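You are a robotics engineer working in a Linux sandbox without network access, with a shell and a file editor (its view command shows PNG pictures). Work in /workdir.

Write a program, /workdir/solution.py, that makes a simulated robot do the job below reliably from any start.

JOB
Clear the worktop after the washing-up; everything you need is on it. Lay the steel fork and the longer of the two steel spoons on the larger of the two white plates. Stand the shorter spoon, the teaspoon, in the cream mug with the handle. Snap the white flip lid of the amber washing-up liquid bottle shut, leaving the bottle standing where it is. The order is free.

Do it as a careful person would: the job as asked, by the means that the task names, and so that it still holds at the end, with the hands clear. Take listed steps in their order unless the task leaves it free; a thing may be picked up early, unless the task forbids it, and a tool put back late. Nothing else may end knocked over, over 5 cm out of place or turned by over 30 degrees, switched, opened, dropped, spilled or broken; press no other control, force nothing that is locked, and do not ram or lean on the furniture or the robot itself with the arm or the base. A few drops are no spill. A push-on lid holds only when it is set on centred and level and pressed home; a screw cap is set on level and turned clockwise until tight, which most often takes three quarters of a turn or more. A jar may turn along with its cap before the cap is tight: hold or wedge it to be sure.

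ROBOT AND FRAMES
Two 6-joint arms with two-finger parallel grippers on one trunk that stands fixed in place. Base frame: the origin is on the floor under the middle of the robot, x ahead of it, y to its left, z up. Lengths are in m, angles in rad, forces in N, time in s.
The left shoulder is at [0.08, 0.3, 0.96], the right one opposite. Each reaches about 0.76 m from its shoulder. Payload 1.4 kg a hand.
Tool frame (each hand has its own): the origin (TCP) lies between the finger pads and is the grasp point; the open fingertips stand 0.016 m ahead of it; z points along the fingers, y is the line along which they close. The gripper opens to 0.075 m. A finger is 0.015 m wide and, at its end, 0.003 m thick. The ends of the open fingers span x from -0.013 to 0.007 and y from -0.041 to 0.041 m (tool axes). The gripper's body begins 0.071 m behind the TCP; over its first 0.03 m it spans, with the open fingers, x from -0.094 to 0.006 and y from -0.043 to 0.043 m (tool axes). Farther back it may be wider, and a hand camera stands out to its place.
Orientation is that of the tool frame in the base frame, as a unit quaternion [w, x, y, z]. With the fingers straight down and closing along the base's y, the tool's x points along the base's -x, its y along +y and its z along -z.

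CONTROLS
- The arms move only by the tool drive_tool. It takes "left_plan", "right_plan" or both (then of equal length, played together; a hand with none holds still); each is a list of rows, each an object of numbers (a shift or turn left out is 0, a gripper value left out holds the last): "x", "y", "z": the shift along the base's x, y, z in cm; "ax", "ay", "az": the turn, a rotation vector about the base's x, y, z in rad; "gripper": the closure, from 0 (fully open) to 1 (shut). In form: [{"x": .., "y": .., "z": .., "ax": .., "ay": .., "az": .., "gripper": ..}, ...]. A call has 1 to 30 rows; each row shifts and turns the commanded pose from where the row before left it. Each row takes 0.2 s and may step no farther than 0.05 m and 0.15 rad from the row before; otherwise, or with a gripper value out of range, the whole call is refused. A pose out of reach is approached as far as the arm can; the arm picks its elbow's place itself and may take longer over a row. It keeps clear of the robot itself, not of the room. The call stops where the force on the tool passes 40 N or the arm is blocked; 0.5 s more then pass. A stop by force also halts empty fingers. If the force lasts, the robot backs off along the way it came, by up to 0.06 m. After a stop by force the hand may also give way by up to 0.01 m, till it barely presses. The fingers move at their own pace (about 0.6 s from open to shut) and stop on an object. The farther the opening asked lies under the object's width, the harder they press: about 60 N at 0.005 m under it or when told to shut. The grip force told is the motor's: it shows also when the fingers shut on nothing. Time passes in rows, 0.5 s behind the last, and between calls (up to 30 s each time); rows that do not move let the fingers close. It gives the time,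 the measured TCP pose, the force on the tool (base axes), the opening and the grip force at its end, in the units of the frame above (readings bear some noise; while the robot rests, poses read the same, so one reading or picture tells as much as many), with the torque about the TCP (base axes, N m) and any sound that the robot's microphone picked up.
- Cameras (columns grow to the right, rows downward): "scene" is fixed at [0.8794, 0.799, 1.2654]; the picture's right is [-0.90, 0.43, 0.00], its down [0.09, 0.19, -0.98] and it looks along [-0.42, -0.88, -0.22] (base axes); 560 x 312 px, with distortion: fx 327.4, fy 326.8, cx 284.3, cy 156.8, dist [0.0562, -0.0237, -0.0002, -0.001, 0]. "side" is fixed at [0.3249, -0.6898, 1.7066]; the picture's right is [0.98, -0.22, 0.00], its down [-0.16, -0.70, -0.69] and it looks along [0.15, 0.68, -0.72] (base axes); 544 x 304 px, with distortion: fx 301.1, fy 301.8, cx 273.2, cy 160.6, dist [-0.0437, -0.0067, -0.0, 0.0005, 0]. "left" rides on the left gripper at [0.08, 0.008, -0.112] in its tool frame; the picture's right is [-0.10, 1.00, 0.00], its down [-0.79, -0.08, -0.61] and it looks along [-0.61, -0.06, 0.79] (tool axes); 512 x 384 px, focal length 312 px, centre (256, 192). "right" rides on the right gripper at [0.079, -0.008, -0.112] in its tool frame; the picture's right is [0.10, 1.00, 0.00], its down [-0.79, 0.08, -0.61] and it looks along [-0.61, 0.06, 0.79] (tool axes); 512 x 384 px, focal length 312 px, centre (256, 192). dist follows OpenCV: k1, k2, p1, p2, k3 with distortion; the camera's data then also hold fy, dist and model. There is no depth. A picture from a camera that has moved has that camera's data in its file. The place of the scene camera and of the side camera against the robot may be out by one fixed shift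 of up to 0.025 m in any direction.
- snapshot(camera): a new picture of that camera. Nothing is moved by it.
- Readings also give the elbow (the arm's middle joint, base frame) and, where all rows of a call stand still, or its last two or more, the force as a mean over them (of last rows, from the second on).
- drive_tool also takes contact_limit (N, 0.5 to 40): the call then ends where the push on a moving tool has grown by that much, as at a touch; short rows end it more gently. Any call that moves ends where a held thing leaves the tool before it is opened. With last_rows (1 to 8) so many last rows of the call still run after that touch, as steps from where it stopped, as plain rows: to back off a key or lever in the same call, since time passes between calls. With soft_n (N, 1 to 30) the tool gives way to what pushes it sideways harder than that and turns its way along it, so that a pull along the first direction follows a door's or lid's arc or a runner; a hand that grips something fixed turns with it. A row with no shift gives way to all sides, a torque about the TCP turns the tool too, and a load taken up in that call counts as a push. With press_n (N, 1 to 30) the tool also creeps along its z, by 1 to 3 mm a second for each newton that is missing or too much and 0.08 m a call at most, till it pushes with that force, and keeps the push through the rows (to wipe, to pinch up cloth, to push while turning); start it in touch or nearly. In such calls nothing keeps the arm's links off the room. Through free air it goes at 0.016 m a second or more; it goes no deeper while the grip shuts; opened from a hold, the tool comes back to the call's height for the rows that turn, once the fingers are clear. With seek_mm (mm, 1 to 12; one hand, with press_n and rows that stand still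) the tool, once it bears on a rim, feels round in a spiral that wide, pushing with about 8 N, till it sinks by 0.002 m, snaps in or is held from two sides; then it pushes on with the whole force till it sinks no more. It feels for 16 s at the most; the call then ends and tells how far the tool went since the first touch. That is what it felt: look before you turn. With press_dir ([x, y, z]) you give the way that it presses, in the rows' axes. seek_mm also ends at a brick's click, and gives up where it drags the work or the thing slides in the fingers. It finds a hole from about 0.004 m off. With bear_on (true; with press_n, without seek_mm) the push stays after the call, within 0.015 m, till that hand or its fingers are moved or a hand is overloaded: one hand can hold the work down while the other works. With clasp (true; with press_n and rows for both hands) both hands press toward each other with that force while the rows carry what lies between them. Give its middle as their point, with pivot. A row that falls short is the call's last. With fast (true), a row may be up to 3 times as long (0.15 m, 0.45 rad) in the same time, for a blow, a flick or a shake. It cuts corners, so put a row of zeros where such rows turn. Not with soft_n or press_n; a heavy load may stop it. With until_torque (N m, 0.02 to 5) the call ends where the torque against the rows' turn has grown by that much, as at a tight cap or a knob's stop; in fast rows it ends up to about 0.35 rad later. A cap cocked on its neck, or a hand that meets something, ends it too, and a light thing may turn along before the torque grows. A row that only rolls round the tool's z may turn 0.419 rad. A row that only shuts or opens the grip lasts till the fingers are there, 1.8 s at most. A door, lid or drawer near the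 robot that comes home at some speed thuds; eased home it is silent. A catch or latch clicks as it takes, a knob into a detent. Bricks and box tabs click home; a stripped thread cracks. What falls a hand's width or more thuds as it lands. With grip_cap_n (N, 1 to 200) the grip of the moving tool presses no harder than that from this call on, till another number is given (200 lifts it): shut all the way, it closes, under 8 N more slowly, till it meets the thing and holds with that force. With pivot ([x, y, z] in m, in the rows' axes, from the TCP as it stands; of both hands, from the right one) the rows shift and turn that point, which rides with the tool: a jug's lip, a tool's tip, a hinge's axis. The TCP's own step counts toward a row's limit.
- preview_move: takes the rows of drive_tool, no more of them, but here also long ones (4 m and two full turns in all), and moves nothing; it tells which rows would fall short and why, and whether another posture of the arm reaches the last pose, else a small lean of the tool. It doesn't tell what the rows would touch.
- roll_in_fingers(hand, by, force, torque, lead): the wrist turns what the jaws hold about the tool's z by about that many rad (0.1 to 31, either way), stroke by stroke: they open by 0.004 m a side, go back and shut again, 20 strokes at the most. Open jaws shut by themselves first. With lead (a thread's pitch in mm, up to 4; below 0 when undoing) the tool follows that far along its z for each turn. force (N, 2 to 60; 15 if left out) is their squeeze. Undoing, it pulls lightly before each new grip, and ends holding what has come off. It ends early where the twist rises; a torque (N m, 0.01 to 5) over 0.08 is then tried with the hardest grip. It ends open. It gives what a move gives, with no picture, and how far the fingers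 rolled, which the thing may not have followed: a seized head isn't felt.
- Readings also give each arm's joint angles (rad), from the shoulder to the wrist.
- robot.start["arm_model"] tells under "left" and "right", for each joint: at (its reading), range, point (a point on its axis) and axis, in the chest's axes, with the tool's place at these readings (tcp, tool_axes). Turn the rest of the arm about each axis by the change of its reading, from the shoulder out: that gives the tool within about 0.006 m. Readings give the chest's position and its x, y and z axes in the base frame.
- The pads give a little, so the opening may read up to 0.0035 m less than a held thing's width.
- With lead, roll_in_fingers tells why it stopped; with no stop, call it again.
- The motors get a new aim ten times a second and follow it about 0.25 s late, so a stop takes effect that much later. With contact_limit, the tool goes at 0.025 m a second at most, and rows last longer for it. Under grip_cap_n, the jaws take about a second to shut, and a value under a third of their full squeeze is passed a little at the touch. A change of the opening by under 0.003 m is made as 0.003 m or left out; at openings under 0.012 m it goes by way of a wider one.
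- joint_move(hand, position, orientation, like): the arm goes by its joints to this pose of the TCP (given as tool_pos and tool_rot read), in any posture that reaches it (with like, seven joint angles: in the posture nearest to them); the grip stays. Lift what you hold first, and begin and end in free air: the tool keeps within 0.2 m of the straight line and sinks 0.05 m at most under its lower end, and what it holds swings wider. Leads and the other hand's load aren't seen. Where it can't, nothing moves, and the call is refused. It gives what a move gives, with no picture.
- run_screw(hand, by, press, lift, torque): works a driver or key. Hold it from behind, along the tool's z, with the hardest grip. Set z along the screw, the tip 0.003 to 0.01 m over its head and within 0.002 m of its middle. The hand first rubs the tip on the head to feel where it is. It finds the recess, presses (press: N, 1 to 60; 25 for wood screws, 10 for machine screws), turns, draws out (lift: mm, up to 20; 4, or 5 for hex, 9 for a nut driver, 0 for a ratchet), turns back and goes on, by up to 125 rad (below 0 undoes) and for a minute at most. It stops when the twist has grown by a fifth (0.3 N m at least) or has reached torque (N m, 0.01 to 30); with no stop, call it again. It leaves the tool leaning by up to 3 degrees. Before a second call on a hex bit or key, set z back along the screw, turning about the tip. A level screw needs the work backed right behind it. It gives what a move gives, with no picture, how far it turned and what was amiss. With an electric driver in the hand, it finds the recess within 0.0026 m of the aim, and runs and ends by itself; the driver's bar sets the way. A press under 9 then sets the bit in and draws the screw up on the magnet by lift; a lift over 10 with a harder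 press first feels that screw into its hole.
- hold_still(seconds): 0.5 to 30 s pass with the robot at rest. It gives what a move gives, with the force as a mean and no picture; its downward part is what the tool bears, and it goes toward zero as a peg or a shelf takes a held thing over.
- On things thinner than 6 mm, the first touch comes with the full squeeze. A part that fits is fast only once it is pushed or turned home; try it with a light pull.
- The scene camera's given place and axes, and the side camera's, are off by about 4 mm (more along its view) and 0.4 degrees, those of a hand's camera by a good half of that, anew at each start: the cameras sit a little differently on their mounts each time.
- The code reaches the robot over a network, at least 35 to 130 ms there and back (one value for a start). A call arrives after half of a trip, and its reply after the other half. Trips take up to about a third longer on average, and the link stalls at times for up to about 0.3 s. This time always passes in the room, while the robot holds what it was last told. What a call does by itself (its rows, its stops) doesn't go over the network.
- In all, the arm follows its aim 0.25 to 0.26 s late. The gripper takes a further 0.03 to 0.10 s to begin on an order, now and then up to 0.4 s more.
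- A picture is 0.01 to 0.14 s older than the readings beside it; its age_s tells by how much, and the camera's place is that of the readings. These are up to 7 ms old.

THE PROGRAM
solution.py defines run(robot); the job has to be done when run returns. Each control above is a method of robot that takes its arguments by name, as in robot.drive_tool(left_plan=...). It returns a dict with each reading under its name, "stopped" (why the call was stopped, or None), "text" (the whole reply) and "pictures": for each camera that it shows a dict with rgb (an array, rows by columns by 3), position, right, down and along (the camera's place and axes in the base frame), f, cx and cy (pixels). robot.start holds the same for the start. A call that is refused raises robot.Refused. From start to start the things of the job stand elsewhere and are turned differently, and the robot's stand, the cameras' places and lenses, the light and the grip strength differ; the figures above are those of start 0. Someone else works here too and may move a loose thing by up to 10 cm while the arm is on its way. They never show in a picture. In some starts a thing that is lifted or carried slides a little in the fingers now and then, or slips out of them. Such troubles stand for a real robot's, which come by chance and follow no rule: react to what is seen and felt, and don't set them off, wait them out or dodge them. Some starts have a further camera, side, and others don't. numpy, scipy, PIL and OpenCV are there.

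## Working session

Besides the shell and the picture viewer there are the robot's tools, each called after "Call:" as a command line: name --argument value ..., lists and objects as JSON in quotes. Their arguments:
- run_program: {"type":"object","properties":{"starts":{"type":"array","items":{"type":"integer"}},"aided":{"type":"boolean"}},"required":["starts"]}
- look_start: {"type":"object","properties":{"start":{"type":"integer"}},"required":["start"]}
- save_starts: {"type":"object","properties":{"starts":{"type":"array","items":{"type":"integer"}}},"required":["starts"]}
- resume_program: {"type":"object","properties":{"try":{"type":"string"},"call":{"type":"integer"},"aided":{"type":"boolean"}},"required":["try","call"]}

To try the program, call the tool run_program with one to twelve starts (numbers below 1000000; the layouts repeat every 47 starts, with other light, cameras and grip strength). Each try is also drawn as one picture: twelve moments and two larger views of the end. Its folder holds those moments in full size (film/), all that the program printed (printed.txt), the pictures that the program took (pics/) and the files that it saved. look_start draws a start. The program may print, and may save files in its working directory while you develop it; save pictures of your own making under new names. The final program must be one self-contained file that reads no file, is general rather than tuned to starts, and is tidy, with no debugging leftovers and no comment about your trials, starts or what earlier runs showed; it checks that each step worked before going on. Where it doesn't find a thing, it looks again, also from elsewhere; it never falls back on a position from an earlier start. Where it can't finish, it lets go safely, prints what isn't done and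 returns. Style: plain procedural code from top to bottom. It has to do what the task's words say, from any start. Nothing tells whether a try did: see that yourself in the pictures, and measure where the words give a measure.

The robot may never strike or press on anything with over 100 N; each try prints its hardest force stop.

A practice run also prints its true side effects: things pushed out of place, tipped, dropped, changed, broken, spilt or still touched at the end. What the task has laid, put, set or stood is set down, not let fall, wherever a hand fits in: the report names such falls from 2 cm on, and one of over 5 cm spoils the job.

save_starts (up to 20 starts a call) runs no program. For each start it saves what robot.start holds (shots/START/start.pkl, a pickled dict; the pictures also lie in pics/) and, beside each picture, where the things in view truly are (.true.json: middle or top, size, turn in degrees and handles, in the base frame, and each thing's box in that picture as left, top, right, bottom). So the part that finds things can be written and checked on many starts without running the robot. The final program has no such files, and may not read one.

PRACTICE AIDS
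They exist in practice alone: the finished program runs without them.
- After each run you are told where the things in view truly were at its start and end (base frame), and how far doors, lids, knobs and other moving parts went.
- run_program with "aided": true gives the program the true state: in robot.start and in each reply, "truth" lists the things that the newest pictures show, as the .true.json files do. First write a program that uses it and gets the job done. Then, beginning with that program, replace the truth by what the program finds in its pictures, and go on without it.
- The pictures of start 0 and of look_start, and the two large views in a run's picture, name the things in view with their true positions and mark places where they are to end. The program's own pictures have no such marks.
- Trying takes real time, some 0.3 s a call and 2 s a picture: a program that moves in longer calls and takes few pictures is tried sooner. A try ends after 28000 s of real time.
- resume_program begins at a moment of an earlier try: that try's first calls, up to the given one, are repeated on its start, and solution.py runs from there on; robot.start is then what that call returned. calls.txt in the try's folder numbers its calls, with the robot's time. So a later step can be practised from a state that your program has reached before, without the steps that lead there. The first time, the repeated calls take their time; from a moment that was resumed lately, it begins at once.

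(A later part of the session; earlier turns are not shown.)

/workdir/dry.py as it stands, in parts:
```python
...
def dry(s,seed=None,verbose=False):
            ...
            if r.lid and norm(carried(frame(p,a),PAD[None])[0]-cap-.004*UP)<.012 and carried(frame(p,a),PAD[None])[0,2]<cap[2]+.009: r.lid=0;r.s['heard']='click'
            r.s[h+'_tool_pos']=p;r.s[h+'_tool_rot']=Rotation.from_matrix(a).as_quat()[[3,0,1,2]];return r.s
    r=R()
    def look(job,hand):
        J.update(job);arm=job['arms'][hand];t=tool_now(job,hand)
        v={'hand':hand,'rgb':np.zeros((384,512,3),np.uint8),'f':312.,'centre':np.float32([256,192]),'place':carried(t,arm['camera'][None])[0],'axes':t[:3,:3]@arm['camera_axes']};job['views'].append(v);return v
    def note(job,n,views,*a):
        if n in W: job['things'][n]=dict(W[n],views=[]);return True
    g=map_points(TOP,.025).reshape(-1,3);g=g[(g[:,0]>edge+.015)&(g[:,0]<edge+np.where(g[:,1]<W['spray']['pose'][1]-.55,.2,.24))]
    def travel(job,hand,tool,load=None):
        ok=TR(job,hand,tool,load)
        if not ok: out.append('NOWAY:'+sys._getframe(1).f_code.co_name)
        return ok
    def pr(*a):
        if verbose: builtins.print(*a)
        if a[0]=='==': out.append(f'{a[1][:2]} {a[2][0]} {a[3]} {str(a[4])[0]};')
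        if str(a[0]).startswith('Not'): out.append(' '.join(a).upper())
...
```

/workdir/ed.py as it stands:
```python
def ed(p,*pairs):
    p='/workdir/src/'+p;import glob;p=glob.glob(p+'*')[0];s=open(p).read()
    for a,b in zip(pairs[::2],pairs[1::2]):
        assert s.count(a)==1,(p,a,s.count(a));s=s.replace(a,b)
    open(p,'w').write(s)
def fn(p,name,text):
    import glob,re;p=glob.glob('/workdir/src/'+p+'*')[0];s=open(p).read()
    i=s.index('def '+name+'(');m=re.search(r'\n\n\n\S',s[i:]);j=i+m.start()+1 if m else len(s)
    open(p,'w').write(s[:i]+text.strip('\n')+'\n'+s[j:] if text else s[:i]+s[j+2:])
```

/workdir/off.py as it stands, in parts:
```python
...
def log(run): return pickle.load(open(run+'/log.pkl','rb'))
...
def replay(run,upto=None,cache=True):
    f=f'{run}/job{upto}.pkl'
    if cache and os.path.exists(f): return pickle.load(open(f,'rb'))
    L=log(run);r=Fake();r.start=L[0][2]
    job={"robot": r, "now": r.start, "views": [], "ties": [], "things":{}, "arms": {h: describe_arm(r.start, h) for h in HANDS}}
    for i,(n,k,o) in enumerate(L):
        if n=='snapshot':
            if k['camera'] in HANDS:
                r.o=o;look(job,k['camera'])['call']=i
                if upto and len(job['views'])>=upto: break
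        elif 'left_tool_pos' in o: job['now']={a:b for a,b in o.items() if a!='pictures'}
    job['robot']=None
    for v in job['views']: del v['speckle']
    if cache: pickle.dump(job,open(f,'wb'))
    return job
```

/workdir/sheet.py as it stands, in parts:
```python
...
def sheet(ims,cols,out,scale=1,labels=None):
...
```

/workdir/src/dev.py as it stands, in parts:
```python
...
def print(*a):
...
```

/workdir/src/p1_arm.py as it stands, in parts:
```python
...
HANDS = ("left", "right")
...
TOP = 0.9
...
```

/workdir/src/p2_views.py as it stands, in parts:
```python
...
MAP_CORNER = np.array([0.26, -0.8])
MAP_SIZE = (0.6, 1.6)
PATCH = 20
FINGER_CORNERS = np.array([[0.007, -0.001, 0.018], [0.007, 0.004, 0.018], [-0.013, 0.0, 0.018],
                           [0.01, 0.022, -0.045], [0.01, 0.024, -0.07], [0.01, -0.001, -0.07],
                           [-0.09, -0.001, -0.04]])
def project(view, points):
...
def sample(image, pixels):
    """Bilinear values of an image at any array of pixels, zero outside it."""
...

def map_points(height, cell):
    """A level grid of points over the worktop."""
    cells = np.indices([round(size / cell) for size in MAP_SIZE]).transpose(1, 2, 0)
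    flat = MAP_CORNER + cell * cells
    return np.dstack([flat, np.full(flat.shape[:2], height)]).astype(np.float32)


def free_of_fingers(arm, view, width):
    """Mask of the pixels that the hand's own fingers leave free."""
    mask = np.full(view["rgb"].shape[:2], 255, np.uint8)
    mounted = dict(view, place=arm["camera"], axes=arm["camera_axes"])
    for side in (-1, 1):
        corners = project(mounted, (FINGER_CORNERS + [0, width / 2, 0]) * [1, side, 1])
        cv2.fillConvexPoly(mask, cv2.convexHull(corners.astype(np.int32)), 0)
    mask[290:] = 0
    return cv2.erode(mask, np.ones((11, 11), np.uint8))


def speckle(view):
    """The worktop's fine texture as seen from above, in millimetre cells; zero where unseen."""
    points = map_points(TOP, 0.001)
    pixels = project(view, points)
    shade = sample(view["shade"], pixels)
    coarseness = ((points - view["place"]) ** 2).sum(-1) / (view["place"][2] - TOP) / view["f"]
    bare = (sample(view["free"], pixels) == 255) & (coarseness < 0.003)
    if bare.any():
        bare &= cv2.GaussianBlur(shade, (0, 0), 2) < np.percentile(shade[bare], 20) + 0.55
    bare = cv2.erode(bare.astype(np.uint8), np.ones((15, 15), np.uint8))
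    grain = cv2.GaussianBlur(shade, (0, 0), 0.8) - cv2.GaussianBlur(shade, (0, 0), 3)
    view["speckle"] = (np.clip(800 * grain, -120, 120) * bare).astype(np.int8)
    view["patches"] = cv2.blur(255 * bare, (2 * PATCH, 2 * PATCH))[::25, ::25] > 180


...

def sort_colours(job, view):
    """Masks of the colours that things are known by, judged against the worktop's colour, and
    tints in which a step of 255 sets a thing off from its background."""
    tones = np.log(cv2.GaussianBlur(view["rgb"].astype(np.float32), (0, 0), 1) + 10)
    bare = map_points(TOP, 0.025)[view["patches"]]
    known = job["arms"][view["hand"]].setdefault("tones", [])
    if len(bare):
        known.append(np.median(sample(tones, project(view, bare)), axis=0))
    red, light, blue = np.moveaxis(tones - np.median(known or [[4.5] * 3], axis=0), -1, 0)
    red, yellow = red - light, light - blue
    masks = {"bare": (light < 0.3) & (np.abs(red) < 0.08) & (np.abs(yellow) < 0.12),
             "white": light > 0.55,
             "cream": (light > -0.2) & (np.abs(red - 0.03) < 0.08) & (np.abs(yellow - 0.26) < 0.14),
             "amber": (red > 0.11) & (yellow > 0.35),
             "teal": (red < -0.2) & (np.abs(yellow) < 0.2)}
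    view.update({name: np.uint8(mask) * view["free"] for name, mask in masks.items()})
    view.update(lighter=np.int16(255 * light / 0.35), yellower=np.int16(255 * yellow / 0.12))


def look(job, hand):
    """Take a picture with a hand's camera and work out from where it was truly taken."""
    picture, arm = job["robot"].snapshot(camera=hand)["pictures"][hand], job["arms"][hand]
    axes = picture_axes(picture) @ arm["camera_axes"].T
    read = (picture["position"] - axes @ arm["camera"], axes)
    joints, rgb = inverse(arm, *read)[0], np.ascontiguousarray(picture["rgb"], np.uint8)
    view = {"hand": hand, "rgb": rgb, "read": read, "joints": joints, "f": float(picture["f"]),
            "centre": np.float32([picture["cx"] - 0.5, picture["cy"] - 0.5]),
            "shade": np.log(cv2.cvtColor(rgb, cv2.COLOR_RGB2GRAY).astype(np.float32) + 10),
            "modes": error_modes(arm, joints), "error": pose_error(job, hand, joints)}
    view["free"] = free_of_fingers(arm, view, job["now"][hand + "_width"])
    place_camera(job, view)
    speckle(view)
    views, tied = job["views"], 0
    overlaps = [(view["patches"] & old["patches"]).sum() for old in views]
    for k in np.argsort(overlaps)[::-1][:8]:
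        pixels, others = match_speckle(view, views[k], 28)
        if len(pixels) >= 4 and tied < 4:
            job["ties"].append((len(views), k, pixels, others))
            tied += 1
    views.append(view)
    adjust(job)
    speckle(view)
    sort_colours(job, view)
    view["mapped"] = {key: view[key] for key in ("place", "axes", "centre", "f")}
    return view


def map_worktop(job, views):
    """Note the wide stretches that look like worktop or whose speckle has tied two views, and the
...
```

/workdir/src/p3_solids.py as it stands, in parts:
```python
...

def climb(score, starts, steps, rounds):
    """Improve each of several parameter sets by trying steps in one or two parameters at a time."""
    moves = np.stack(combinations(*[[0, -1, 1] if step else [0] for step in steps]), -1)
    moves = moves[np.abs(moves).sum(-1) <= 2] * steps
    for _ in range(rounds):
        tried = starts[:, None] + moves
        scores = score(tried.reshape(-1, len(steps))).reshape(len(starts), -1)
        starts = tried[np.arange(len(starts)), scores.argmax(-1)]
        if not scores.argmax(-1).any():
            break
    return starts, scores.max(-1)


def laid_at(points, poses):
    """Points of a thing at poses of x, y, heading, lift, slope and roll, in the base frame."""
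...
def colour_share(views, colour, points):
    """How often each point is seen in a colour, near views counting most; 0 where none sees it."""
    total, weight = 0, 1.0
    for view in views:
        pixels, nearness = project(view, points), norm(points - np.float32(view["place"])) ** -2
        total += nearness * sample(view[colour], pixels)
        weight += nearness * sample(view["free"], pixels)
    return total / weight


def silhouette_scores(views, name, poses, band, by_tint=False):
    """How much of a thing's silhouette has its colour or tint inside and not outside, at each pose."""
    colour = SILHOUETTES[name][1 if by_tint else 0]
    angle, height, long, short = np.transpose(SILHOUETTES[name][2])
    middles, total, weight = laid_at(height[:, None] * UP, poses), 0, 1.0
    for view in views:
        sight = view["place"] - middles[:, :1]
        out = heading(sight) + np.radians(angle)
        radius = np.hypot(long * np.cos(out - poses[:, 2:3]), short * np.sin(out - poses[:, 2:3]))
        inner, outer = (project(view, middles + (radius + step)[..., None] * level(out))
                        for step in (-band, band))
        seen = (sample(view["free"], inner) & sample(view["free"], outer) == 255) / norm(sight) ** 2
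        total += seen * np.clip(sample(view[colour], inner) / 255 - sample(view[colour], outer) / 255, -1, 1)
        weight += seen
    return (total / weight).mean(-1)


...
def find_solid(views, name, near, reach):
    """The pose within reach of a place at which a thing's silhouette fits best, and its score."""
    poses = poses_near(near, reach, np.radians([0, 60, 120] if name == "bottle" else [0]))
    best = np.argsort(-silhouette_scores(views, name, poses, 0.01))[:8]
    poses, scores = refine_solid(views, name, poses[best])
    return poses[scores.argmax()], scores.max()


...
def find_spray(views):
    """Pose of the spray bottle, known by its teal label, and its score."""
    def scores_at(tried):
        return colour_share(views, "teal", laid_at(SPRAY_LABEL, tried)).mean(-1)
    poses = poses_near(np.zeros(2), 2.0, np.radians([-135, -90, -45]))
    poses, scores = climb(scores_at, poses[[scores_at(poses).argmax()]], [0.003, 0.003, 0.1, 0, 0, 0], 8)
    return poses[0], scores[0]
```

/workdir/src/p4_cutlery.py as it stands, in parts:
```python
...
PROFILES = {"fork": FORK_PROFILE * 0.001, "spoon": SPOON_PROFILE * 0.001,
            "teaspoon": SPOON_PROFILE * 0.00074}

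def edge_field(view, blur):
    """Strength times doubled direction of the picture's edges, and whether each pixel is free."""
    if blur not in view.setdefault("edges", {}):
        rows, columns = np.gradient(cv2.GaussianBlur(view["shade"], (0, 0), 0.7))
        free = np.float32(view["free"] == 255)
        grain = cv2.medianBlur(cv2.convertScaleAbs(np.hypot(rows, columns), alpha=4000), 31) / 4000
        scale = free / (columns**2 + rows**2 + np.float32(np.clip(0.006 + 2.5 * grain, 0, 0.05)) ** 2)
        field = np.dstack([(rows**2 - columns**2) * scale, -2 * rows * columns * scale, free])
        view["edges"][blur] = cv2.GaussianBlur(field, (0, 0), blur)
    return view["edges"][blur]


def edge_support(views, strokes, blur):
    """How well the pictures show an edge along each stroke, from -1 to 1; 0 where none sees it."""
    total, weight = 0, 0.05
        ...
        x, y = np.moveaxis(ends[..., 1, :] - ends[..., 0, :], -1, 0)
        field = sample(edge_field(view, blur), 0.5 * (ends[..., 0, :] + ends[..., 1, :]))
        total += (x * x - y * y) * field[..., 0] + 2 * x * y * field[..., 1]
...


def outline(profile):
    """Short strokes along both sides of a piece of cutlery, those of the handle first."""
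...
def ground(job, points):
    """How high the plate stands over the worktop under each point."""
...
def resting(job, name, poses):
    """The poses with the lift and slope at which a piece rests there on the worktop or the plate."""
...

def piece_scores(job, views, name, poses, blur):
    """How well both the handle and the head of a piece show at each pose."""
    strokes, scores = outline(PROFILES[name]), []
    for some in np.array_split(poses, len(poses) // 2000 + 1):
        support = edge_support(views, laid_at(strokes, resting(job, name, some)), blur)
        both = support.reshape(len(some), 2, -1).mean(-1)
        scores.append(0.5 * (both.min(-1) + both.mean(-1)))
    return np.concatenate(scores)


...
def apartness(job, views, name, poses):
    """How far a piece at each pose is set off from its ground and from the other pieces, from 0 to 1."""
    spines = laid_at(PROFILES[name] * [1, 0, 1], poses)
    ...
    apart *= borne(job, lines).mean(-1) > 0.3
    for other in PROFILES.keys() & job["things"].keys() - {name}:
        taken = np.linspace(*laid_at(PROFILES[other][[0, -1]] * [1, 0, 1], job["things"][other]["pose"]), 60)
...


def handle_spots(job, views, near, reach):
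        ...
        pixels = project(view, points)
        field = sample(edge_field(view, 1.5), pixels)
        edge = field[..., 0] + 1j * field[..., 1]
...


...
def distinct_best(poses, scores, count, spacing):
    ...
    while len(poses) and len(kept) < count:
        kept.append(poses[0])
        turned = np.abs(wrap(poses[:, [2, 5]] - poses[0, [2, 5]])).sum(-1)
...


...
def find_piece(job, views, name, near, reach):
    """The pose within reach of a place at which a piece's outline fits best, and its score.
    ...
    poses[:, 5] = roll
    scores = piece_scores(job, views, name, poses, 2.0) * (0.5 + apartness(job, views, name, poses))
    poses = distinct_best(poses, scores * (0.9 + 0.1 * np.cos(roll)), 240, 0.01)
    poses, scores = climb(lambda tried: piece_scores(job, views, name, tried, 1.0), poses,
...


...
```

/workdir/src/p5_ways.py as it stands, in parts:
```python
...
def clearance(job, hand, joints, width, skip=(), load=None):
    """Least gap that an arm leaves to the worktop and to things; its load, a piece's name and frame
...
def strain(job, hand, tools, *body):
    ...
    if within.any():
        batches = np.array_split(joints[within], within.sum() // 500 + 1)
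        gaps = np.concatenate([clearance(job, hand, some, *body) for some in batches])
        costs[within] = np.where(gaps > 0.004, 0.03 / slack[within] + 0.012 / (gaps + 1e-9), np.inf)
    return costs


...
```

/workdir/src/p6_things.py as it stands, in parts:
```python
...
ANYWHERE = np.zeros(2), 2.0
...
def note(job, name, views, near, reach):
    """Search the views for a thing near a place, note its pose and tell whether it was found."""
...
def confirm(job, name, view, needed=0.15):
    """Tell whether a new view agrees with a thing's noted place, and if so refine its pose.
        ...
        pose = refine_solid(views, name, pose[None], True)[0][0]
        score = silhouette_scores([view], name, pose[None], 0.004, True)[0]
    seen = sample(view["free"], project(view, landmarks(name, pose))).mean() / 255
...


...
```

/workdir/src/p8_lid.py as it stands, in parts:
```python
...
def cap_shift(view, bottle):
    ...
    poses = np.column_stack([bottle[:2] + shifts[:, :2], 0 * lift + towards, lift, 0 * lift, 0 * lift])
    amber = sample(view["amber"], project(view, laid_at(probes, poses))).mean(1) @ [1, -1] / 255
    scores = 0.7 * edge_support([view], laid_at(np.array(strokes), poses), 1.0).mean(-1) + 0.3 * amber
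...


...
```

```bash
cd /workdir; for s in 3 5 8 10 70 6 9; do echo "## $s"; ls -la --time-style=+%H:%M runs/012_start$s | awk '{print $5,$6,$7}' | tr '\n' ';'; echo; tail -3 runs/012_start$s/printed.txt | cut -c1-200; tail -2 runs/012_start$s/calls.txt | cut -c1-150; done; ls runs | grep 012; free -m
```

```text
## 3
  ;4096 20:22 .;4096 20:12 ..;2752 00:00 calls.txt;3282 20:22 dbg.txt;4096 20:22 film;1375896 00:00 film.png;4096 20:22 pics;0 20:12 printed.txt;77724 20:12 solution.py;
130 237.7 s drive_tool
131 237.9 s snapshot
## 5
  ;4096 20:17 .;4096 20:12 ..;593 00:00 calls.txt;404 20:13 dbg.txt;4096 20:17 film;1257398 00:00 film.png;4096 20:13 pics;0 20:12 printed.txt;77724 20:12 solution.py;
29 37.6 s drive_tool
30 37.7 s snapshot
## 8
  ;4096 20:16 .;4096 20:12 ..;591 00:00 calls.txt;361 20:12 dbg.txt;4096 20:16 film;1244492 00:00 film.png;4096 20:12 pics;0 20:12 printed.txt;77724 20:12 solution.py;
29 36.4 s drive_tool
30 36.5 s snapshot
## 10
  ;4096 20:21 .;4096 20:12 ..;1857 00:00 calls.txt;2450 20:20 dbg.txt;4096 20:21 film;1465119 00:00 film.png;4096 20:20 pics;0 20:12 printed.txt;77724 20:12 solution.py;
89 174.5 s drive_tool
90 174.7 s snapshot
## 70
  ;4096 20:21 .;4096 20:12 ..;2517 00:00 calls.txt;3160 20:21 dbg.txt;4096 20:21 film;1379515 00:00 film.png;4096 20:21 pics;0 20:12 printed.txt;77724 20:12 solution.py;
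119 201.9 s drive_tool
120 202.0 s snapshot
## 6
  ;4096 21:17 .;4096 20:12 ..;34978 00:00 calls.txt;37631 21:16 dbg.txt;4096 21:17 film;1241565 00:00 film.png;257448191 21:16 log.pkl;36864 21:16 pics;0 20:12 printed.txt;77724 20:12 solution.py;
1503 2661.3 s snapshot
1504 2666.9 s drive_tool
## 9
  ;4096 20:32 .;4096 20:12 ..;4434 00:00 calls.txt;6085 20:31 dbg.txt;4096 20:32 film;1536851 00:00 film.png;43212275 20:31 log.pkl;4096 20:31 pics;0 20:12 printed.txt;77724 20:12 solution.py;
206 367.6 s snapshot
207 371.9 s drive_tool
012_start0
012_start1
012_start10
012_start3
012_start5
012_start51
012_start6
012_start7
012_start70
012_start74
012_start8
012_start9
               total        used        free      shared  buff/cache   available
Mem:            3984         356        3551          13         301        3628
Swap:              0           0           0
```

```bash
cd /workdir && python - <<'E'
from ed import *
fn('p2','map_points','''
def map_points(height, cell):
    """A level grid of points over the worktop."""
    x, y = (np.float32(corner + cell * np.arange(round(size / cell))) for corner, size in zip(MAP_CORNER, MAP_SIZE))
    return np.dstack(np.broadcast_arrays(x[:, None], y, np.float32(height)))


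def brightness(view):
    return np.log(cv2.cvtColor(view["rgb"], cv2.COLOR_RGB2GRAY).astype(np.float32) + 10)
''')
fn('p2','sort_colours','''
def tones(view):
    return np.log(cv2.GaussianBlur(view["rgb"].astype(np.float32), (0, 0), 1) + 10)


def worktop_tone(job, view):
    """The worktop's colour as a view's camera has seen it so far."""
    bare, known = map_points(TOP, 0.025)[view["patches"]], job["arms"][view["hand"]].setdefault("tones", [])
    if len(bare):
        known.append(np.median(sample(tones(view), project(view, bare)), axis=0))
    return np.median(known or [[4.5] * 3], axis=0)


def colour_map(view, colour):
    """The mask of one of the colours that things are known by, judged against the worktop's colour,
    or a tint in which a step of 255 sets a thing off from its background."""
    if colour not in view["derived"]:
        red, light, blue = np.moveaxis(tones(view) - view["tone"], -1, 0)
        red, yellow = red - light, light - blue
        masks = {"bare": (light < 0.3) & (np.abs(red) < 0.08) & (np.abs(yellow) < 0.12),
                 "white": light > 0.55,
                 "cream": (light > -0.2) & (np.abs(red - 0.03) < 0.08) & (np.abs(yellow - 0.26) < 0.14),
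                 "amber": (red > 0.11) & (yellow > 0.35),
                 "teal": (red < -0.2) & (np.abs(yellow) < 0.2)}
        view["derived"].update({name: np.uint8(mask) * view["free"] for name, mask in masks.items()},
                               lighter=np.int16(255 * light / 0.35), yellower=np.int16(255 * yellow / 0.12))
    return view["derived"][colour]
''')
ed('p2','sample(view["shade"], pixels)','sample(brightness(view), pixels)',
'''            "shade": np.log(cv2.cvtColor(rgb, cv2.COLOR_RGB2GRAY).astype(np.float32) + 10),
''','',
'''    sort_colours(job, view)
''','''    view["tone"] = worktop_tone(job, view)
''',
'''    view["free"] = free_of_fingers''','''    for each in [*job["views"], view]:
        each["derived"] = {}
    view["free"] = free_of_fingers''',
'''np.ascontiguousarray(picture["rgb"], np.uint8)''','''np.array(picture["rgb"][:FREE_ROWS], np.uint8)''',
'''    mask[290:] = 0
''','''    mask[-1] = 0
''','PATCH = 20\n','PATCH = 20\nFREE_ROWS = 290\n')
ed('p3','total += nearness * sample(view[colour], pixels)','total += nearness * sample(colour_map(view, colour), pixels)',
'''        total += seen * np.clip(sample(view[colour], inner) / 255 - sample(view[colour], outer) / 255, -1, 1)
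''','''        inside, outside = sample(colour_map(view, colour), np.stack([inner, outer])) / 255
        total += seen * np.clip(inside - outside, -1, 1)
''','def climb(','''def in_batches(score, settings):
    """The scores of many parameter sets, worked out a few hundred at a time."""
    return np.concatenate([score(some) for some in np.array_split(settings, len(settings) // 500 + 1)])


def climb(''','score(tried.reshape(-1, len(steps))).reshape','in_batches(score, tried.reshape(-1, len(steps))).reshape',
'-silhouette_scores(views, name, poses, 0.01))','-in_batches(lambda some: silhouette_scores(views, name, some, 0.01), poses))',
'''    poses, scores = climb(scores_at, poses[[scores_at(poses).argmax()]], [0.003, 0.003, 0.1, 0, 0, 0], 8)''','''    best = in_batches(scores_at, poses).argmax()
    poses, scores = climb(scores_at, poses[[best]], [0.003, 0.003, 0.1, 0, 0, 0], 8)''')
fn('p4','edge_field','''
def edges_at(view, pixels, blur):
    """Strength times doubled direction of a picture's edges at some pixels, and whether these are free."""
    if blur not in view["derived"]:
        rows, columns = np.gradient(cv2.GaussianBlur(brightness(view), (0, 0), 0.7))
        free = np.float32(view["free"] == 255)
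        grain = cv2.medianBlur(cv2.convertScaleAbs(np.hypot(rows, columns), alpha=4000), 31) / 4000
        scale = free / (columns**2 + rows**2 + np.float32(np.clip(0.006 + 2.5 * grain, 0, 0.05)) ** 2)
        field = np.dstack([(rows**2 - columns**2) * scale, -2 * rows * columns * scale, free])
        view["derived"][blur] = np.int16(10000 * cv2.GaussianBlur(field, (0, 0), blur))
    return np.float32(sample(view["derived"][blur], pixels)) / 10000
''')
ed('p4','sample(edge_field(view, blur), 0.5 * (ends[..., 0, :] + ends[..., 1, :]))','edges_at(view, 0.5 * (ends[..., 0, :] + ends[..., 1, :]), blur)',
'sample(edge_field(view, 1.5), pixels)','edges_at(view, pixels, 1.5)',
'''    scores = piece_scores(job, views, name, poses, 2.0) * (0.5 + apartness(job, views, name, poses))
''','''    scores = in_batches(lambda some: piece_scores(job, views, name, some, 2.0)
                        * (0.5 + apartness(job, views, name, some)), poses)
''')
fn('p4','piece_scores','''
def piece_scores(job, views, name, poses, blur):
    """How well both the handle and the head of a piece show at each pose."""
    support = edge_support(views, laid_at(outline(PROFILES[name]), resting(job, name, poses)), blur)
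    both = support.reshape(len(poses), 2, -1).mean(-1)
    return 0.5 * (both.min(-1) + both.mean(-1))
''')
ed('p5','''        batches = np.array_split(joints[within], within.sum() // 500 + 1)
        gaps = np.concatenate([clearance(job, hand, some, *body) for some in batches])
''','''        gaps = in_batches(lambda some: clearance(job, hand, some, *body), joints[within])
''')
ed('p8','sample(view["amber"], project','sample(colour_map(view, "amber"), project')
s=open('off.py').read().replace("del v['speckle']","del v['speckle'];v['derived']={}");open('off.py','w').write(s)
s=open('dry.py').read().replace("(384,512,3)","(290,512,3)");open('dry.py','w').write(s)
E
rm -f runs/*/job*.pkl; OMP_NUM_THREADS=1 OPENBLAS_NUM_THREADS=1 python t27.py
```

```text
import 79
views kept 7 peak 69 rss 125 cpu 2.0
map kept 15 peak 21 rss 140 cpu 0.1
plate kept 0 peak 3 rss 140 cpu 0.8
mug kept 0 peak 2 rss 140 cpu 0.6
bottle kept 0 peak 3 rss 140 cpu 1.0
spray kept 0 peak 2 rss 140 cpu 0.5
fork kept 40 peak 406 rss 191 cpu 6.7
spoon kept 0 peak 388 rss 213 cpu 6.4
teaspoon kept 0 peak 386 rss 212 cpu 6.6
choose fork kept 0 peak 13 rss 212 cpu 2.9
shunt kept 0 peak 14 rss 212 cpu 3.1
onward kept 0 peak 14 rss 212 cpu 15.9
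lean kept 1 peak 41 rss 193 cpu 0.1
lid kept 0 peak 8 rss 196 cpu 0.0
look_at kept 0 peak 19 rss 207 cpu 0.2
{'rgb': 435, 'free': 145}
```

```bash
cd /workdir && cut -c1-150 runs/012_start6/dbg.txt | grep -v 'inhand\|^  hover\|^  near\|^  down\|^  over\|confirm bottle\|  way' | head -70; echo; echo 51; cut -c1-150 runs/012_start51/dbg.txt | sed -n '/^==/,$p' | grep -v 'inhand\|^  hover\|^  near\|^  down\|^  over\|^  low' | head -60
```

```text
note plate [ 0.451 -0.074  0.     0.     0.     0.   ] 0.75 v0+12 truth [0.452, -0.074, 0.912] -90.0 0
note mug [ 0.541 -0.33   0.     0.     0.     0.   ] 0.37 v0+12 truth [0.552, -0.347, 0.947] -67.0 0
note bottle [ 0.735 -0.063  1.661  0.     0.     0.   ] 0.56 v0+12
note spray [ 0.503  0.4   -1.571  0.     0.     0.   ] 0.91 v0+12 truth [0.5, 0.403, 1.035] -90.0 0
note spoon [0.446 0.209 4.553 0.    0.    0.   ] 0.73 v0+12 truth [0.446, 0.21, 0.909] -100.0 0
note fork [ 0.625  0.199  0.124 -0.     0.     0.032] 0.66 v0+12 truth [0.627, 0.2, 0.911] 7.0 0
note teaspoon [ 0.41 -0.34 -0.66  0.    0.    0.  ] 0.73 v0+12 truth [0.41, -0.341, 0.907] -38.0 0
lid [180.  70.] 0.35 16
   truth lid 181.0 70.0 cap err [-5  0]
cap shift [ 0.001 -0.001 -0.004] 0.59 away -0.95
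  !!call 55 None click
   back c59 pad [-82 -29  45] aim [-86 -28  52] pitch 20.3 F [12.  3.  6.] -0.0 [ 758  -65 1096]
lid [192.   0.] 0.49 21
   truth lid 181.0 -0.0 cap err [-4  0]
== fork left H t40 b0 s-15 plate
  confirm fork v21 [ 2 -1  0] seen 0.93 score 0.51
  confirm fork v22 [0 1 0] seen 0.61 score 0.71
  lifted c86 tipz 34 err [ -2  -1 -11] [ 0.4  1.2 -0.2] F [-3.  0. -2.] w 0.0067 52.0
  confirm plate v23 [3 0 0] seen 0.39 score 0.14
  confirm plate v24 [ 2 -2  0] seen 1.0 score 0.66
  confirm plate v25 [0 0 0] seen 0.39 score 0.06
  confirm plate v26 [0 0 0] seen 1.0 score 0.62
  confirm plate v27 [1 1 0] seen 0.39 score 0.35
  low c110 tipz 21 err [0 0 0] [-0.  0. -0.] F [-4.  4. -0.] w 0.0067 52.2
  confirm plate v28 [0 0 0] seen 0.33 score 0.08
  confirm plate v29 [-1  0  0] seen 1.0 score 0.59
  confirm plate v30 [0 0 0] seen 0.39 score 0.23
  low c131 tipz 7 err [0 0 1] [-0.2  0.  -0.1] F [-2.  0.  1.] w 0.0067 51.8
  end c133 tipz 5 err [ 4 -1  5] [-0.3 -0.8 -0. ] F [4. 0. 2.] w 0.007 54.5
note fork [ 0.579  0.098 -1.047 -0.     0.    -0.004] 0.92 v31+3 truth [0.578, 0.1, 0.911] -59.0 0
== fork left H t40 b0 s-15 plate
  confirm fork v34 [0 1 0] seen 0.93 score 0.53
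  confirm fork v35 [ 0 -1  0] seen 0.86 score 0.52
  lifted c155 tipz 39 err [-2  0 -6] [0.1 0.8 0.2] F [-3.  1. -3.] w 0.0067 51.9
  confirm plate v36 [0 1 0] seen 0.39 score 0.03
  confirm plate v37 [ 0 -1  0] seen 1.0 score 0.62
  confirm plate v38 [0 0 0] seen 0.39 score 0.25
  confirm plate v39 [0 0 0] seen 1.0 score 0.64
  confirm plate v40 [0 0 0] seen 0.39 score 0.19
  confirm plate v41 [0 0 0] seen 1.0 score 0.61
  confirm plate v42 [0 0 0] seen 0.39 score 0.19
  low c192 tipz 6 err [0 0 0] [ 0.1  0.1 -0.2] F [ 4. -1.  1.] w 0.0067 51.7
  end c194 tipz 4 err [ 1 -1  4] [-0.1 -0.5 -0.3] F [ 4. -0.  2.] w 0.007 51.7
note fork [ 0.574  0.098 -1.057 -0.     0.    -0.032] 0.92 v43+3 truth [0.573, 0.1, 0.911] -60.0 0
== fork left H t40 b0 s-15 plate
  confirm fork v46 [1 0 0] seen 0.93 score 0.52
  confirm fork v47 [0 0 0] seen 0.64 score 0.64
  lifted c218 tipz 41 err [-2  0 -4] [0.6 0.8 0.4] F [-5.  0. -2.] w 0.0067 52.0
  confirm plate v48 [0 0 0] seen 0.39 score 0.01
  confirm plate v49 [0 0 0] seen 1.0 score 0.54
  confirm plate v50 [-1  0  0] seen 0.39 score 0.13
  confirm plate v51 [0 0 0] seen 1.0 score 0.6
  confirm plate v52 [-1  0  0] seen 0.39 score 0.09
  confirm plate v53 [-1  0  0] seen 1.0 score 0.6
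  confirm plate v54 [0 0 0] seen 0.39 score 0.15
  low c259 tipz 7 err [-1  1  1] [-0.1  0.3  0.1] F [2. 0. 1.] w 0.0067 51.8
  end c261 tipz 5 err [0 0 4] [-0.2 -0.2  0.1] F [ 4. -1.  3.] w 0.0067 52.2
note fork [ 0.573  0.097 -1.053 -0.     0.    -0.028] 0.93 v55+3 truth [0.572, 0.099, 0.911] -60.0 0
== fork left H t40 b0 s-15 plate
  confirm fork v58 [0 0 0] seen 0.93 score 0.54
  confirm fork v59 [ 1 -1  0] seen 0.64 score 0.69
  lifted c283 tipz 38 err [-2  1 -7] [0.4 1.1 0.1] F [-3. -0. -2.] w 0.0067 51.9
  confirm plate v60 [0 0 0] seen 0.39 score 0.01
  confirm plate v61 [0 0 0] seen 1.0 score 0.6
  confirm plate v62 [0 0 0] seen 0.39 score 0.09
  confirm plate v63 [0 0 0] seen 1.0 score 0.6
  confirm plate v64 [0 0 0] seen 0.39 score 0.13
  confirm plate v65 [0 0 0] seen 1.0 score 0.65
  confirm plate v66 [0 0 0] seen 0.39 score 0.16
  low c322 tipz 8 err [1 0 2] [-0.1 -0.2 -0.1] F [1. 0. 1.] w 0.0067 52.2

51
== NO PLAN fork
note fork [ 0.574  0.301 -1.583 -0.     0.     0.06 ] 0.79 v21+3 truth [0.575, 0.301, 0.911] -90.0 0
== spoon left B t30 b-9 s-10 plate
  confirm spoon v24 [  3  -1 -21] seen 0.79 score 0.63
  confirm spoon v25 [-1  1 10] seen 0.86 score 0.55
  lifted c97 tipz 45 err [-1  1  0] [-0.1  0.1 -0.2] F [-6. -0. -3.] w 0.0074 49.6
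  confirm plate v26 [ 2 -2  0] seen 0.31 score 0.98
  confirm plate v27 [ 0 -1  0] seen 0.25 score 1.12
  end c112 tipz 23 err [-1  0  7] [-0.3 -0.4 -0.2] F [ 5. -3.  1.] w 0.0074 50.5
note spoon [ 0.655  0.037  4.3    0.022 -0.015 -0.32 ] 0.5 v28+3 truth [0.562, 0.055, 0.921] -166.0 19
== NO PLAN spoon
note spoon [ 0.65  -0.018  1.421  0.013  0.15   0.32 ] 0.45 v31+3 truth [0.562, 0.055, 0.921] -166.0 19
== teaspoon right B t30 b9 s-12 None
  confirm teaspoon v34 [ 1 -1 21] seen 0.86 score 0.56
  confirm teaspoon v35 [0 0 0] seen 1.0 score 0.51
  lifted c143 tipz 48 err [-1  0  3] [ 0.1 -0.5 -0.1] F [-6. -2. -2.] w 0.0053 50.6
  end c152 tipz 4 err [ 0 -1  4] [ 0.  -0.3 -0.1] F [-0. -0.  5.] w 0.0053 49.6
note teaspoon [ 0.468 -0.137  1.867 -0.     0.     0.032] 0.9 v36+3 truth [0.466, -0.14, 0.907] 108.0 5
== teaspoon right B t-10 b4 s-17 mug
  confirm mug v39 [ 0 -4  0] seen 1.0 score 0.9
  confirm teaspoon v40 [-1 -2 32] seen 0.79 score 0.56
  confirm teaspoon v41 [ -1   1 -21] seen 0.82 score 0.61
  lifted c176 tipz 47 err [0 1 2] [ 0.1 -0.1  0.1] F [-4. -2. -2.] w 0.0062 49.9
  confirm mug v42 [0 1 0] seen 0.0 score 0.0
  confirm mug v43 [0 0 0] seen 0.52 score 0.52
  end c191 tipz 97 err [0 0 3] [-0.2 -0.6 -0. ] F [4. 1. 1.] w 0.0062 50.1
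in mug 0.62 [ 0.627 -0.359  1.017] 47
   truth teaspoon [0.613, -0.335, 0.968] 125.0 63 [0.902, 1.035]
== fork left B t20 b-9 s-14 plate
  confirm fork v47 [ 2 -2 21] seen 0.71 score 0.72
  confirm fork v48 [0 2 0] seen 0.79 score 0.71
  lifted c213 tipz 47 err [1 0 2] [-0.2 -0.4 -0.1] F [-7.  0. -3.] w 0.0068 49.6
  confirm plate v49 [1 2 0] seen 0.31 score 0.87
  confirm plate v50 [0 1 0] seen 0.28 score 0.98
  end c228 tipz 19 err [ 0 -1  4] [-0.  -0.1 -0.1] F [11. -5.  6.] w 0.0068 49.8
note fork [ 0.543  0.086  3.946  0.014 -0.075 -0.004] 0.5 v51+3 truth [0.54, 0.086, 0.927] -136.0 2
== spoon right H t40 b-22 s-8 plate
  confirm spoon v54 [  6  30 -24] seen 1.0 score 0.15
note spoon [ 0.557  0.05   3.423  0.016 -0.03   0.3  ] 0.39 v55+3 truth [0.562, 0.053, 0.921] -166.0 16
  confirm fork v58 [ -2  -1 -94] seen 1.0 score 0.29
note fork [ 0.542  0.086  3.94   0.014 -0.06   0.052] 0.5 v59+3 truth [0.54, 0.086, 0.927] -136.0 2
  confirm spoon v62 [ 0  0 10] seen 1.0 score 0.14
note spoon [ 0.573  0.06   3.316  0.012 -0.09  -0.06 ] 0.33 v63+3 truth [0.562, 0.053, 0.921] -166.0 16
note spoon [ 0.565  0.054  3.392  0.014 -0.06  -0.06 ] 0.33 v63+4 truth [0.562, 0.053, 0.921] -166.0 16
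note spoon [0.668 0.071 1.876 0.02  0.    0.32 ] 0.4 v63+5 truth [0.562, 0.053, 0.921] -166.0 16
== NO PLAN spoon
note spoon [0.672 0.059 1.824 0.021 0.    0.32 ] 0.47 v68+3 truth [0.562, 0.053, 0.921] -166.0 16
  confirm fork v71 [ -1  -1 -94] seen 1.0 score 0.27
note fork [ 0.543  0.085  3.926  0.014 -0.06  -0.056] 0.49 v72+3 truth [0.54, 0.086, 0.927] -136.0 2
Done: lid shut
Done: fork on the plate
Not done: spoon on the plate
Done: teaspoon in the mug
```

```bash
cd /workdir && cat > view.py <<'E'
from off import *
# view.py cols scale run:k,k,k run:k,k
ims=[];labs=[]
for a in sys.argv[3:]:
    r,ks=a.split(':');V=[o['pictures'][k['camera']]['rgb'] for n,k,o in log('runs/'+r.replace('_','_start')) if n=='snapshot' and k['camera'] in HANDS]
    for k in ks.split(','): ims.append(np.array(V[int(k)],np.uint8)[:290][::-1,::-1,::-1]);labs.append(r+' '+k)
sheet(ims,int(sys.argv[1]),'v/a.png',float(sys.argv[2]),labs)
E
python view.py 2 1 012_6:25,36 012_51:26,28,29,30
```

```text
(no output)
```

View /workdir/v/a.png

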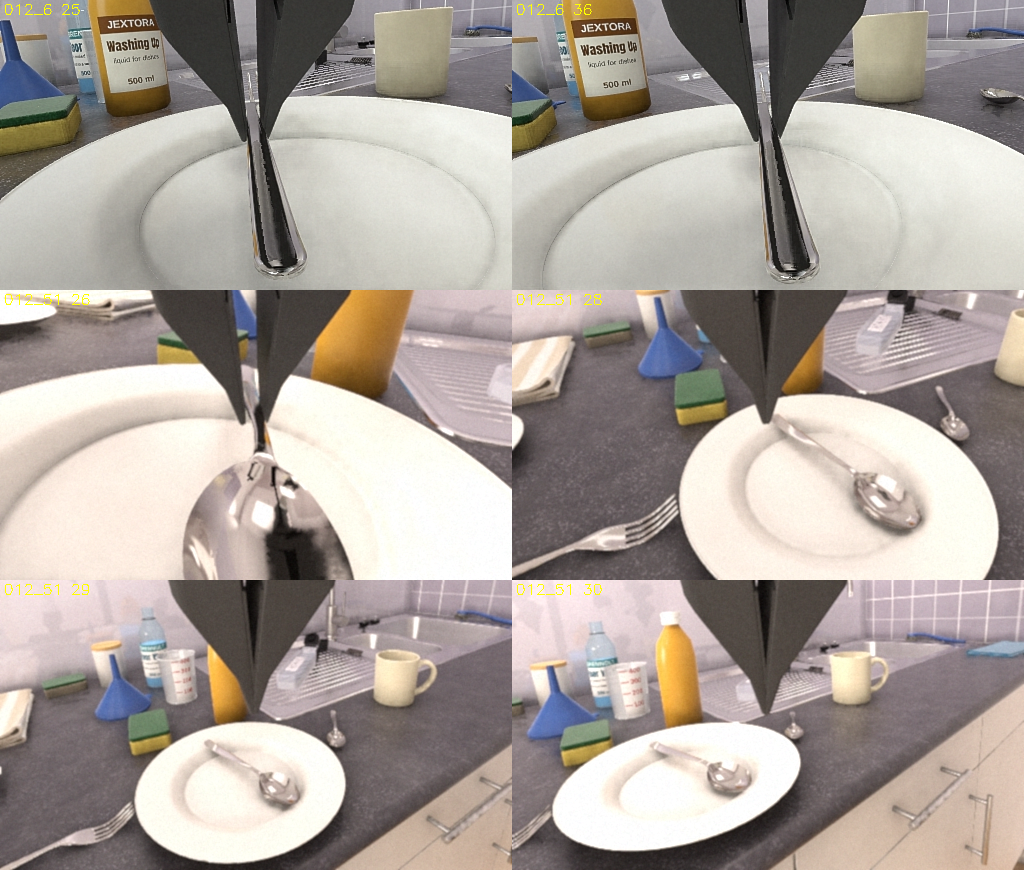

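```bash
cd /workdir && python - <<'E'
from ed import *
ed('p4','kept.append(poses[0])','kept.append(poses[0].copy())',
'''    """How far a piece at each pose is set off from its ground and from the other pieces, from 0 to 1."""''',
'''    """How far a piece at each pose is set off from its ground and from other things: 1 if it lies free.
    Edges count more within the blank plate, which steel mirrors, and less along its rim."""''',
'''    for other in PROFILES.keys()''','''    heights = ground(job, lines)
    apart *= np.where((heights > 0.02).mean(-1) > 0.4, 0.6, 1 + 0.5 * heights.all(-1))
    for other in PROFILES.keys()''')
ed('p6','silhouette_scores([view], name, pose[None], 0.004, True)[0]','silhouette_scores([view], name, pose[None], 0.018 if name == "plate" else 0.005, True)[0]')
E
cat > t28.py <<'E'
from t5 import *
job=replay('runs/012_start6',61);V=job['views'];off.dbg_note=lambda *a:0
map_worktop(job,V[:12]);note(job,'plate',V[:12],*ANYWHERE)
o=[];off.dbg_confirm=lambda j,n,p,q,seen,s:o.append(round(float(s/seen),2))
for k in (23,25,27,28,30,36,38,48,60): confirm(job,'plate',dict(V[k],**V[k]['mapped']))
print(o)
for n in ('fork','spoon'): print('empty',n,find_piece(job,[V[k] for k in (24,26,32)],n,job['things']['plate']['pose'],.1))
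job=replay('runs/012_start51');V=job['views'];map_worktop(job,V[:12]);note(job,'plate',V[:12],*ANYWHERE)
for n in ('fork','spoon'): print('empty',n,find_piece(job,V[:12],n,job['things']['plate']['pose'],.1))
for a,b in ((28,3),(31,3),(55,3),(63,3),(63,5),(68,3)):
    if a==55: note(job,'fork',V[51:54],np.array([.54,.086]),.22);print(job['things']['fork']['pose'])
    print(find_piece(job,V[a:a+b],'spoon',np.array([.562,.053]),.22))
E
export OMP_NUM_THREADS=1 OPENBLAS_NUM_THREADS=1; python t28.py & python t27.py | grep 'fork\|views'; wait
```

```text
views kept 7 peak 69 rss 125 cpu 1.9
fork kept 40 peak 51 rss 191 cpu 6.2
choose fork kept 0 peak 13 rss 205 cpu 2.9
[0.57, 0.48, 0.48, 0.41, 0.46, 0.51, 0.54, 0.5, 0.54]
empty fork (array([ 0.459, -0.103,  2.381,  0.013, -0.09 ,  0.152]), np.float32(0.42211962))
empty spoon (array([ 0.472, -0.098, -0.57 ,  0.013,  0.075, -0.32 ]), np.float32(0.3099181))
empty fork (array([ 0.589,  0.097, -1.205,  0.015, -0.075, -0.32 ]), np.float32(0.32156536))
empty spoon (array([ 0.585,  0.107, -1.329,  0.013, -0.105, -0.32 ]), np.float32(0.32634112))
(array([ 0.56 ,  0.057,  3.366,  0.013, -0.06 ,  0.24 ]), np.float32(0.67771876))
(array([ 0.563,  0.058,  3.335,  0.013, -0.075, -0.028]), np.float32(0.5839939))
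[ 0.545  0.086  3.946  0.013 -0.075  0.   ]
(array([ 0.558,  0.052,  3.416,  0.015, -0.045,  0.32 ]), np.float32(0.7123307))
(array([ 0.552,  0.057,  3.218,  0.015, -0.03 , -0.116]), np.float32(0.48201835))
(array([ 0.561,  0.06 ,  3.506,  0.013, -0.06 ,  0.   ]), np.float32(0.47092065))
(array([ 0.575,  0.06 ,  3.304,  0.013, -0.09 ,  0.   ]), np.float32(0.48052275))
```

```bash
cd /workdir && python - <<'E'
from ed import *
ed('p2','''                 "white": light > 0.55,
''','''                 "white": light > 0.55,
                 "mottled": ndimage.morphological_gradient(light, 5) > 0.2,
''')
ed('p4','''    apart *= np.where((heights > 0.02).mean(-1) > 0.4, 0.6, 1 + 0.5 * heights.all(-1))
''','''    glitter = np.minimum(4 * colour_share(views, "mottled", spines[:, 5:]).mean(-1), 1.5)
    apart *= np.select([(heights > 0.02).mean(-1) > 0.4, heights.all(-1)], [0.6, glitter], 1)
''','Edges count more within the blank plate, which steel mirrors, and less along its rim.','It counts less along the plate\'s rim, and more where its head glitters on the blank plate.')
s=open('t28.py').read().replace("job=replay('runs/012_start6',61)","""_f=find_piece
def find_piece(j,v,n,*a):
    p,s=_f(j,v,n,*a);return p[:3].round(2).tolist(),round(float(s),2),round(float(colour_share(v,'mottled',laid_at(PROFILES[n][5:]*[1,0,1],p)).mean()),2)
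job=replay('runs/012_start6',61)""")+"""
print('fork with spoon only')
del job['things']['fork'];note(job,'spoon',V[28:31],np.array([.56,.056]),.22);print(find_piece(job,V[28:31],'fork',np.array([.54,.086]),.08))
print(find_piece(job,V[51:54],'fork',np.array([.54,.086]),.22))
"""
open('t28.py','w').write(s)
E
export OMP_NUM_THREADS=1 OPENBLAS_NUM_THREADS=1; python t28.py & python t5.py 012_6 012_9 012_51 ; wait;  for s in 3 9 10 70; do echo "## $s"; cut -c1-150 runs/012_start$s/dbg.txt | sed -n '5,$p' | grep -v 'inhand\|^  hover\|^  near\|^  down\|^  over\|^  low\|confirm bottle\|  way\| press\| back\|lifted\|^  end'; done
```

```text
012_6 front -7 | s 1 0.73 [0.73*1.00] (0.45) | t 1 0.73 [0.73*1.00] (0.42) | f 2 0.66 [0.66*1.00] (0.34) 28s
012_9 front 5 | s 1 0.75 [0.75*1.00] (0.38) | t 2 0.73 [0.73*1.00] (0.62) | f 1 0.70 [0.70*1.00] (0.35) 25s
[0.57, 0.48, 0.48, 0.41, 0.46, 0.51, 0.54, 0.5, 0.54]
empty fork ([0.43, -0.13, -0.79], 0.41, 0.7)
empty spoon ([0.44, -0.13, -0.73], 0.28, 0.55)
empty fork ([0.62, 0.09, -0.63], 0.26, 0.44)
empty spoon ([0.67, 0.09, 4.65], 0.34, 1.0)
([0.56, 0.06, 3.37], 0.68, 0.6)
([0.56, 0.06, 3.34], 0.58, 0.55)
[ 0.542  0.083  3.925  0.014 -0.06  -0.06 ]
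([0.56, 0.05, 3.42], 0.71, 0.97)
([0.56, 0.06, 3.5], 0.46, 0.72)
([0.56, 0.06, 3.51], 0.47, 0.79)
([0.57, 0.06, 3.31], 0.48, 0.54)
fork with spoon only
([0.56, 0.07, 3.3], 0.35, 0.44)
([0.54, 0.08, 3.93], 0.69, 0.39)
012_51 front -10 | t 1 0.75 [0.76*1.00] (0.60) | s 1 0.76 [0.76*1.00] (0.41) | f 8 0.62 [0.63*1.00] (0.39) 18s
## 3
note fork [ 0.562  0.114 -1.516 -0.     0.     0.028] 0.76 v0+12 truth [0.562, 0.116, 0.911] -86.0 0
note spoon [ 0.421  0.125  1.618 -0.     0.    -0.06 ] 0.66 v0+12 truth [0.42, 0.124, 0.909] 94.0 0
note teaspoon [ 0.452 -0.324  2.839 -0.     0.    -0.028] 0.71 v0+12 truth [0.452, -0.324, 0.907] 163.0 0
lid [282.  70.] 0.47 16
   truth lid 279.0 70.0 cap err [-2 -2]
cap shift [-0.001  0.003 -0.001] 0.56 away 0.06
  !!call 75 None click
lid [228.   5.] 0.57 21
   truth lid 279.0 -0.0 cap err [-2 -2]
== fork left B t-10 b-15 s1 plate
  confirm fork v21 [ 1 -1  0] seen 0.82 score 0.59
  confirm fork v22 [ 1 -1  1] seen 0.86 score 0.58
  confirm plate v23 [ 2 -1  0] seen 0.33 score 0.95
  confirm plate v24 [-1  1  0] seen 0.31 score 0.88
## 9
note spoon [ 0.441  0.38  -1.554  0.     0.     0.   ] 0.75 v0+12 truth [0.44, 0.38, 0.909] -90.0 0
note fork [ 0.473  0.35  -1.588  0.002  0.015 -0.032] 0.7 v0+12 truth [0.475, 0.351, 0.911] -90.0 0
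note teaspoon [ 0.487 -0.154  3.939 -0.     0.    -0.032] 0.73 v0+12 truth [0.486, -0.156, 0.907] -135.0 0
lid [144.  75.] 0.36 16
   truth lid 143.0 70.0 cap err [0 3]
cap shift [-0.001 -0.003  0.001] 0.61 away -0.96
  !!call 82 None click
lid [114.   0.] 0.52 21
   truth lid 143.0 -0.0 cap err [-2  1]
== fork left B t30 b-4 s-13 plate
  confirm fork v21 [ 2  1 20] seen 0.75 score 0.59
  confirm fork v22 [0 0 0] seen 0.82 score 0.62
  confirm plate v23 [ 1 -1  0] seen 0.33 score 0.9
  confirm plate v24 [0 0 0] seen 0.28 score 0.84
note fork [ 0.439  0.139  3.91   0.014 -0.075 -0.088] 0.64 v25+3 truth [0.439, 0.137, 0.923] -135.0 5
== spoon left B t20 b-4 s-11 plate
  confirm spoon v28 [-1  0  0] seen 0.79 score 0.54
  confirm spoon v29 [  0   0 -10] seen 0.82 score 0.57
  confirm plate v30 [0 1 0] seen 0.31 score 0.98
  confirm plate v31 [0 0 0] seen 0.25 score 0.98
note spoon [ 0.472  0.101  3.968  0.016 -0.03   0.24 ] 0.56 v32+3 truth [0.471, 0.1, 0.924] -132.0 20
== teaspoon right B t10 b-4 s-28 mug
  confirm mug v35 [-1 -2  0] seen 1.0 score 0.84
  confirm teaspoon v36 [ 0 -1  1] seen 0.68 score 0.65
  confirm teaspoon v37 [  0   0 -10] seen 0.75 score 0.61
  confirm mug v38 [0 0 0] seen 0.0 score 0.0
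  confirm mug v39 [-1  0  0] seen 0.56 score 0.31
in mug 0.57 [ 0.527 -0.409  1.017] 43
   truth teaspoon [0.506, -0.39, 0.969] 136.0 64 [0.902, 1.036]
  confirm fork v43 [  0  -1 -11] seen 1.0 score 0.34
  confirm spoon v44 [ 0  0 11] seen 1.0 score 0.32
Done: lid shut
Done: fork on the plate
Done: spoon on the plate
Done: teaspoon in the mug
## 10
note fork [ 0.524  0.348 -1.577 -0.     0.     0.028] 0.83 v0+12 truth [0.525, 0.351, 0.911] -90.0 0
note spoon [ 0.406  0.47   1.72  -0.     0.    -0.056] 0.74 v0+12 truth [0.404, 0.47, 0.909] 100.0 0
note teaspoon [ 0.544 -0.12   0.985 -0.     0.    -0.12 ] 0.75 v0+12 truth [0.544, -0.121, 0.907] 58.0 0
lid [144.  70.] 0.31 16
   truth lid 147.0 70.0 cap err [-3 -1]
cap shift [ 0.002  0.004 -0.003] 0.61 away -0.97
  !!call 54 None click
lid [246.   5.] 0.57 21
   truth lid 147.0 -0.0 cap err [-3 -1]
== fork left H t-10 b4 s-11 plate
  confirm fork v21 [3 1 0] seen 0.86 score 0.66
  confirm fork v22 [0 0 0] seen 0.5 score 1.04
  !!call 81 stopped in row 6 (left hand): the held thing left the tool; the commanded pose is now the measured one None
  MISSED c81 tipz 35 err [ 0  0 35] [ 0.  -0.2 -0.1] F [-0. -0.  1.] w 0.0 40.2
## 70
note spoon [0.444 0.493 4.42  0.    0.    0.   ] 0.69 v0+12 truth [0.444, 0.495, 0.909] -108.0 0
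note fork [ 0.654  0.435 -0.099 -0.     0.    -0.004] 0.59 v0+12 truth [0.662, 0.439, 0.911] -5.0 0
note teaspoon [ 0.612 -0.052  3.188  0.     0.     0.   ] 0.57 v0+12 truth [0.614, -0.054, 0.908] -178.0 1
lid [60. 70.] 0.41 16
   truth lid 61.0 70.0 cap err [-4 -1]
cap shift [ 0.001  0.002 -0.003] 0.54 away 0.32
  !!call 68 None click
lid [354.   0.] 0.44 21
   truth lid 61.0 -0.0 cap err [-4  0]
== fork left H t40 b0 s-15 plate
  confirm fork v21 [  2   2 -31] seen 0.93 score 0.42
  confirm fork v22 [10  0 31] seen 0.61 score 0.69
  confirm plate v23 [2 0 0] seen 0.39 score 0.41
  confirm plate v24 [0 0 0] seen 0.31 score 0.52
```

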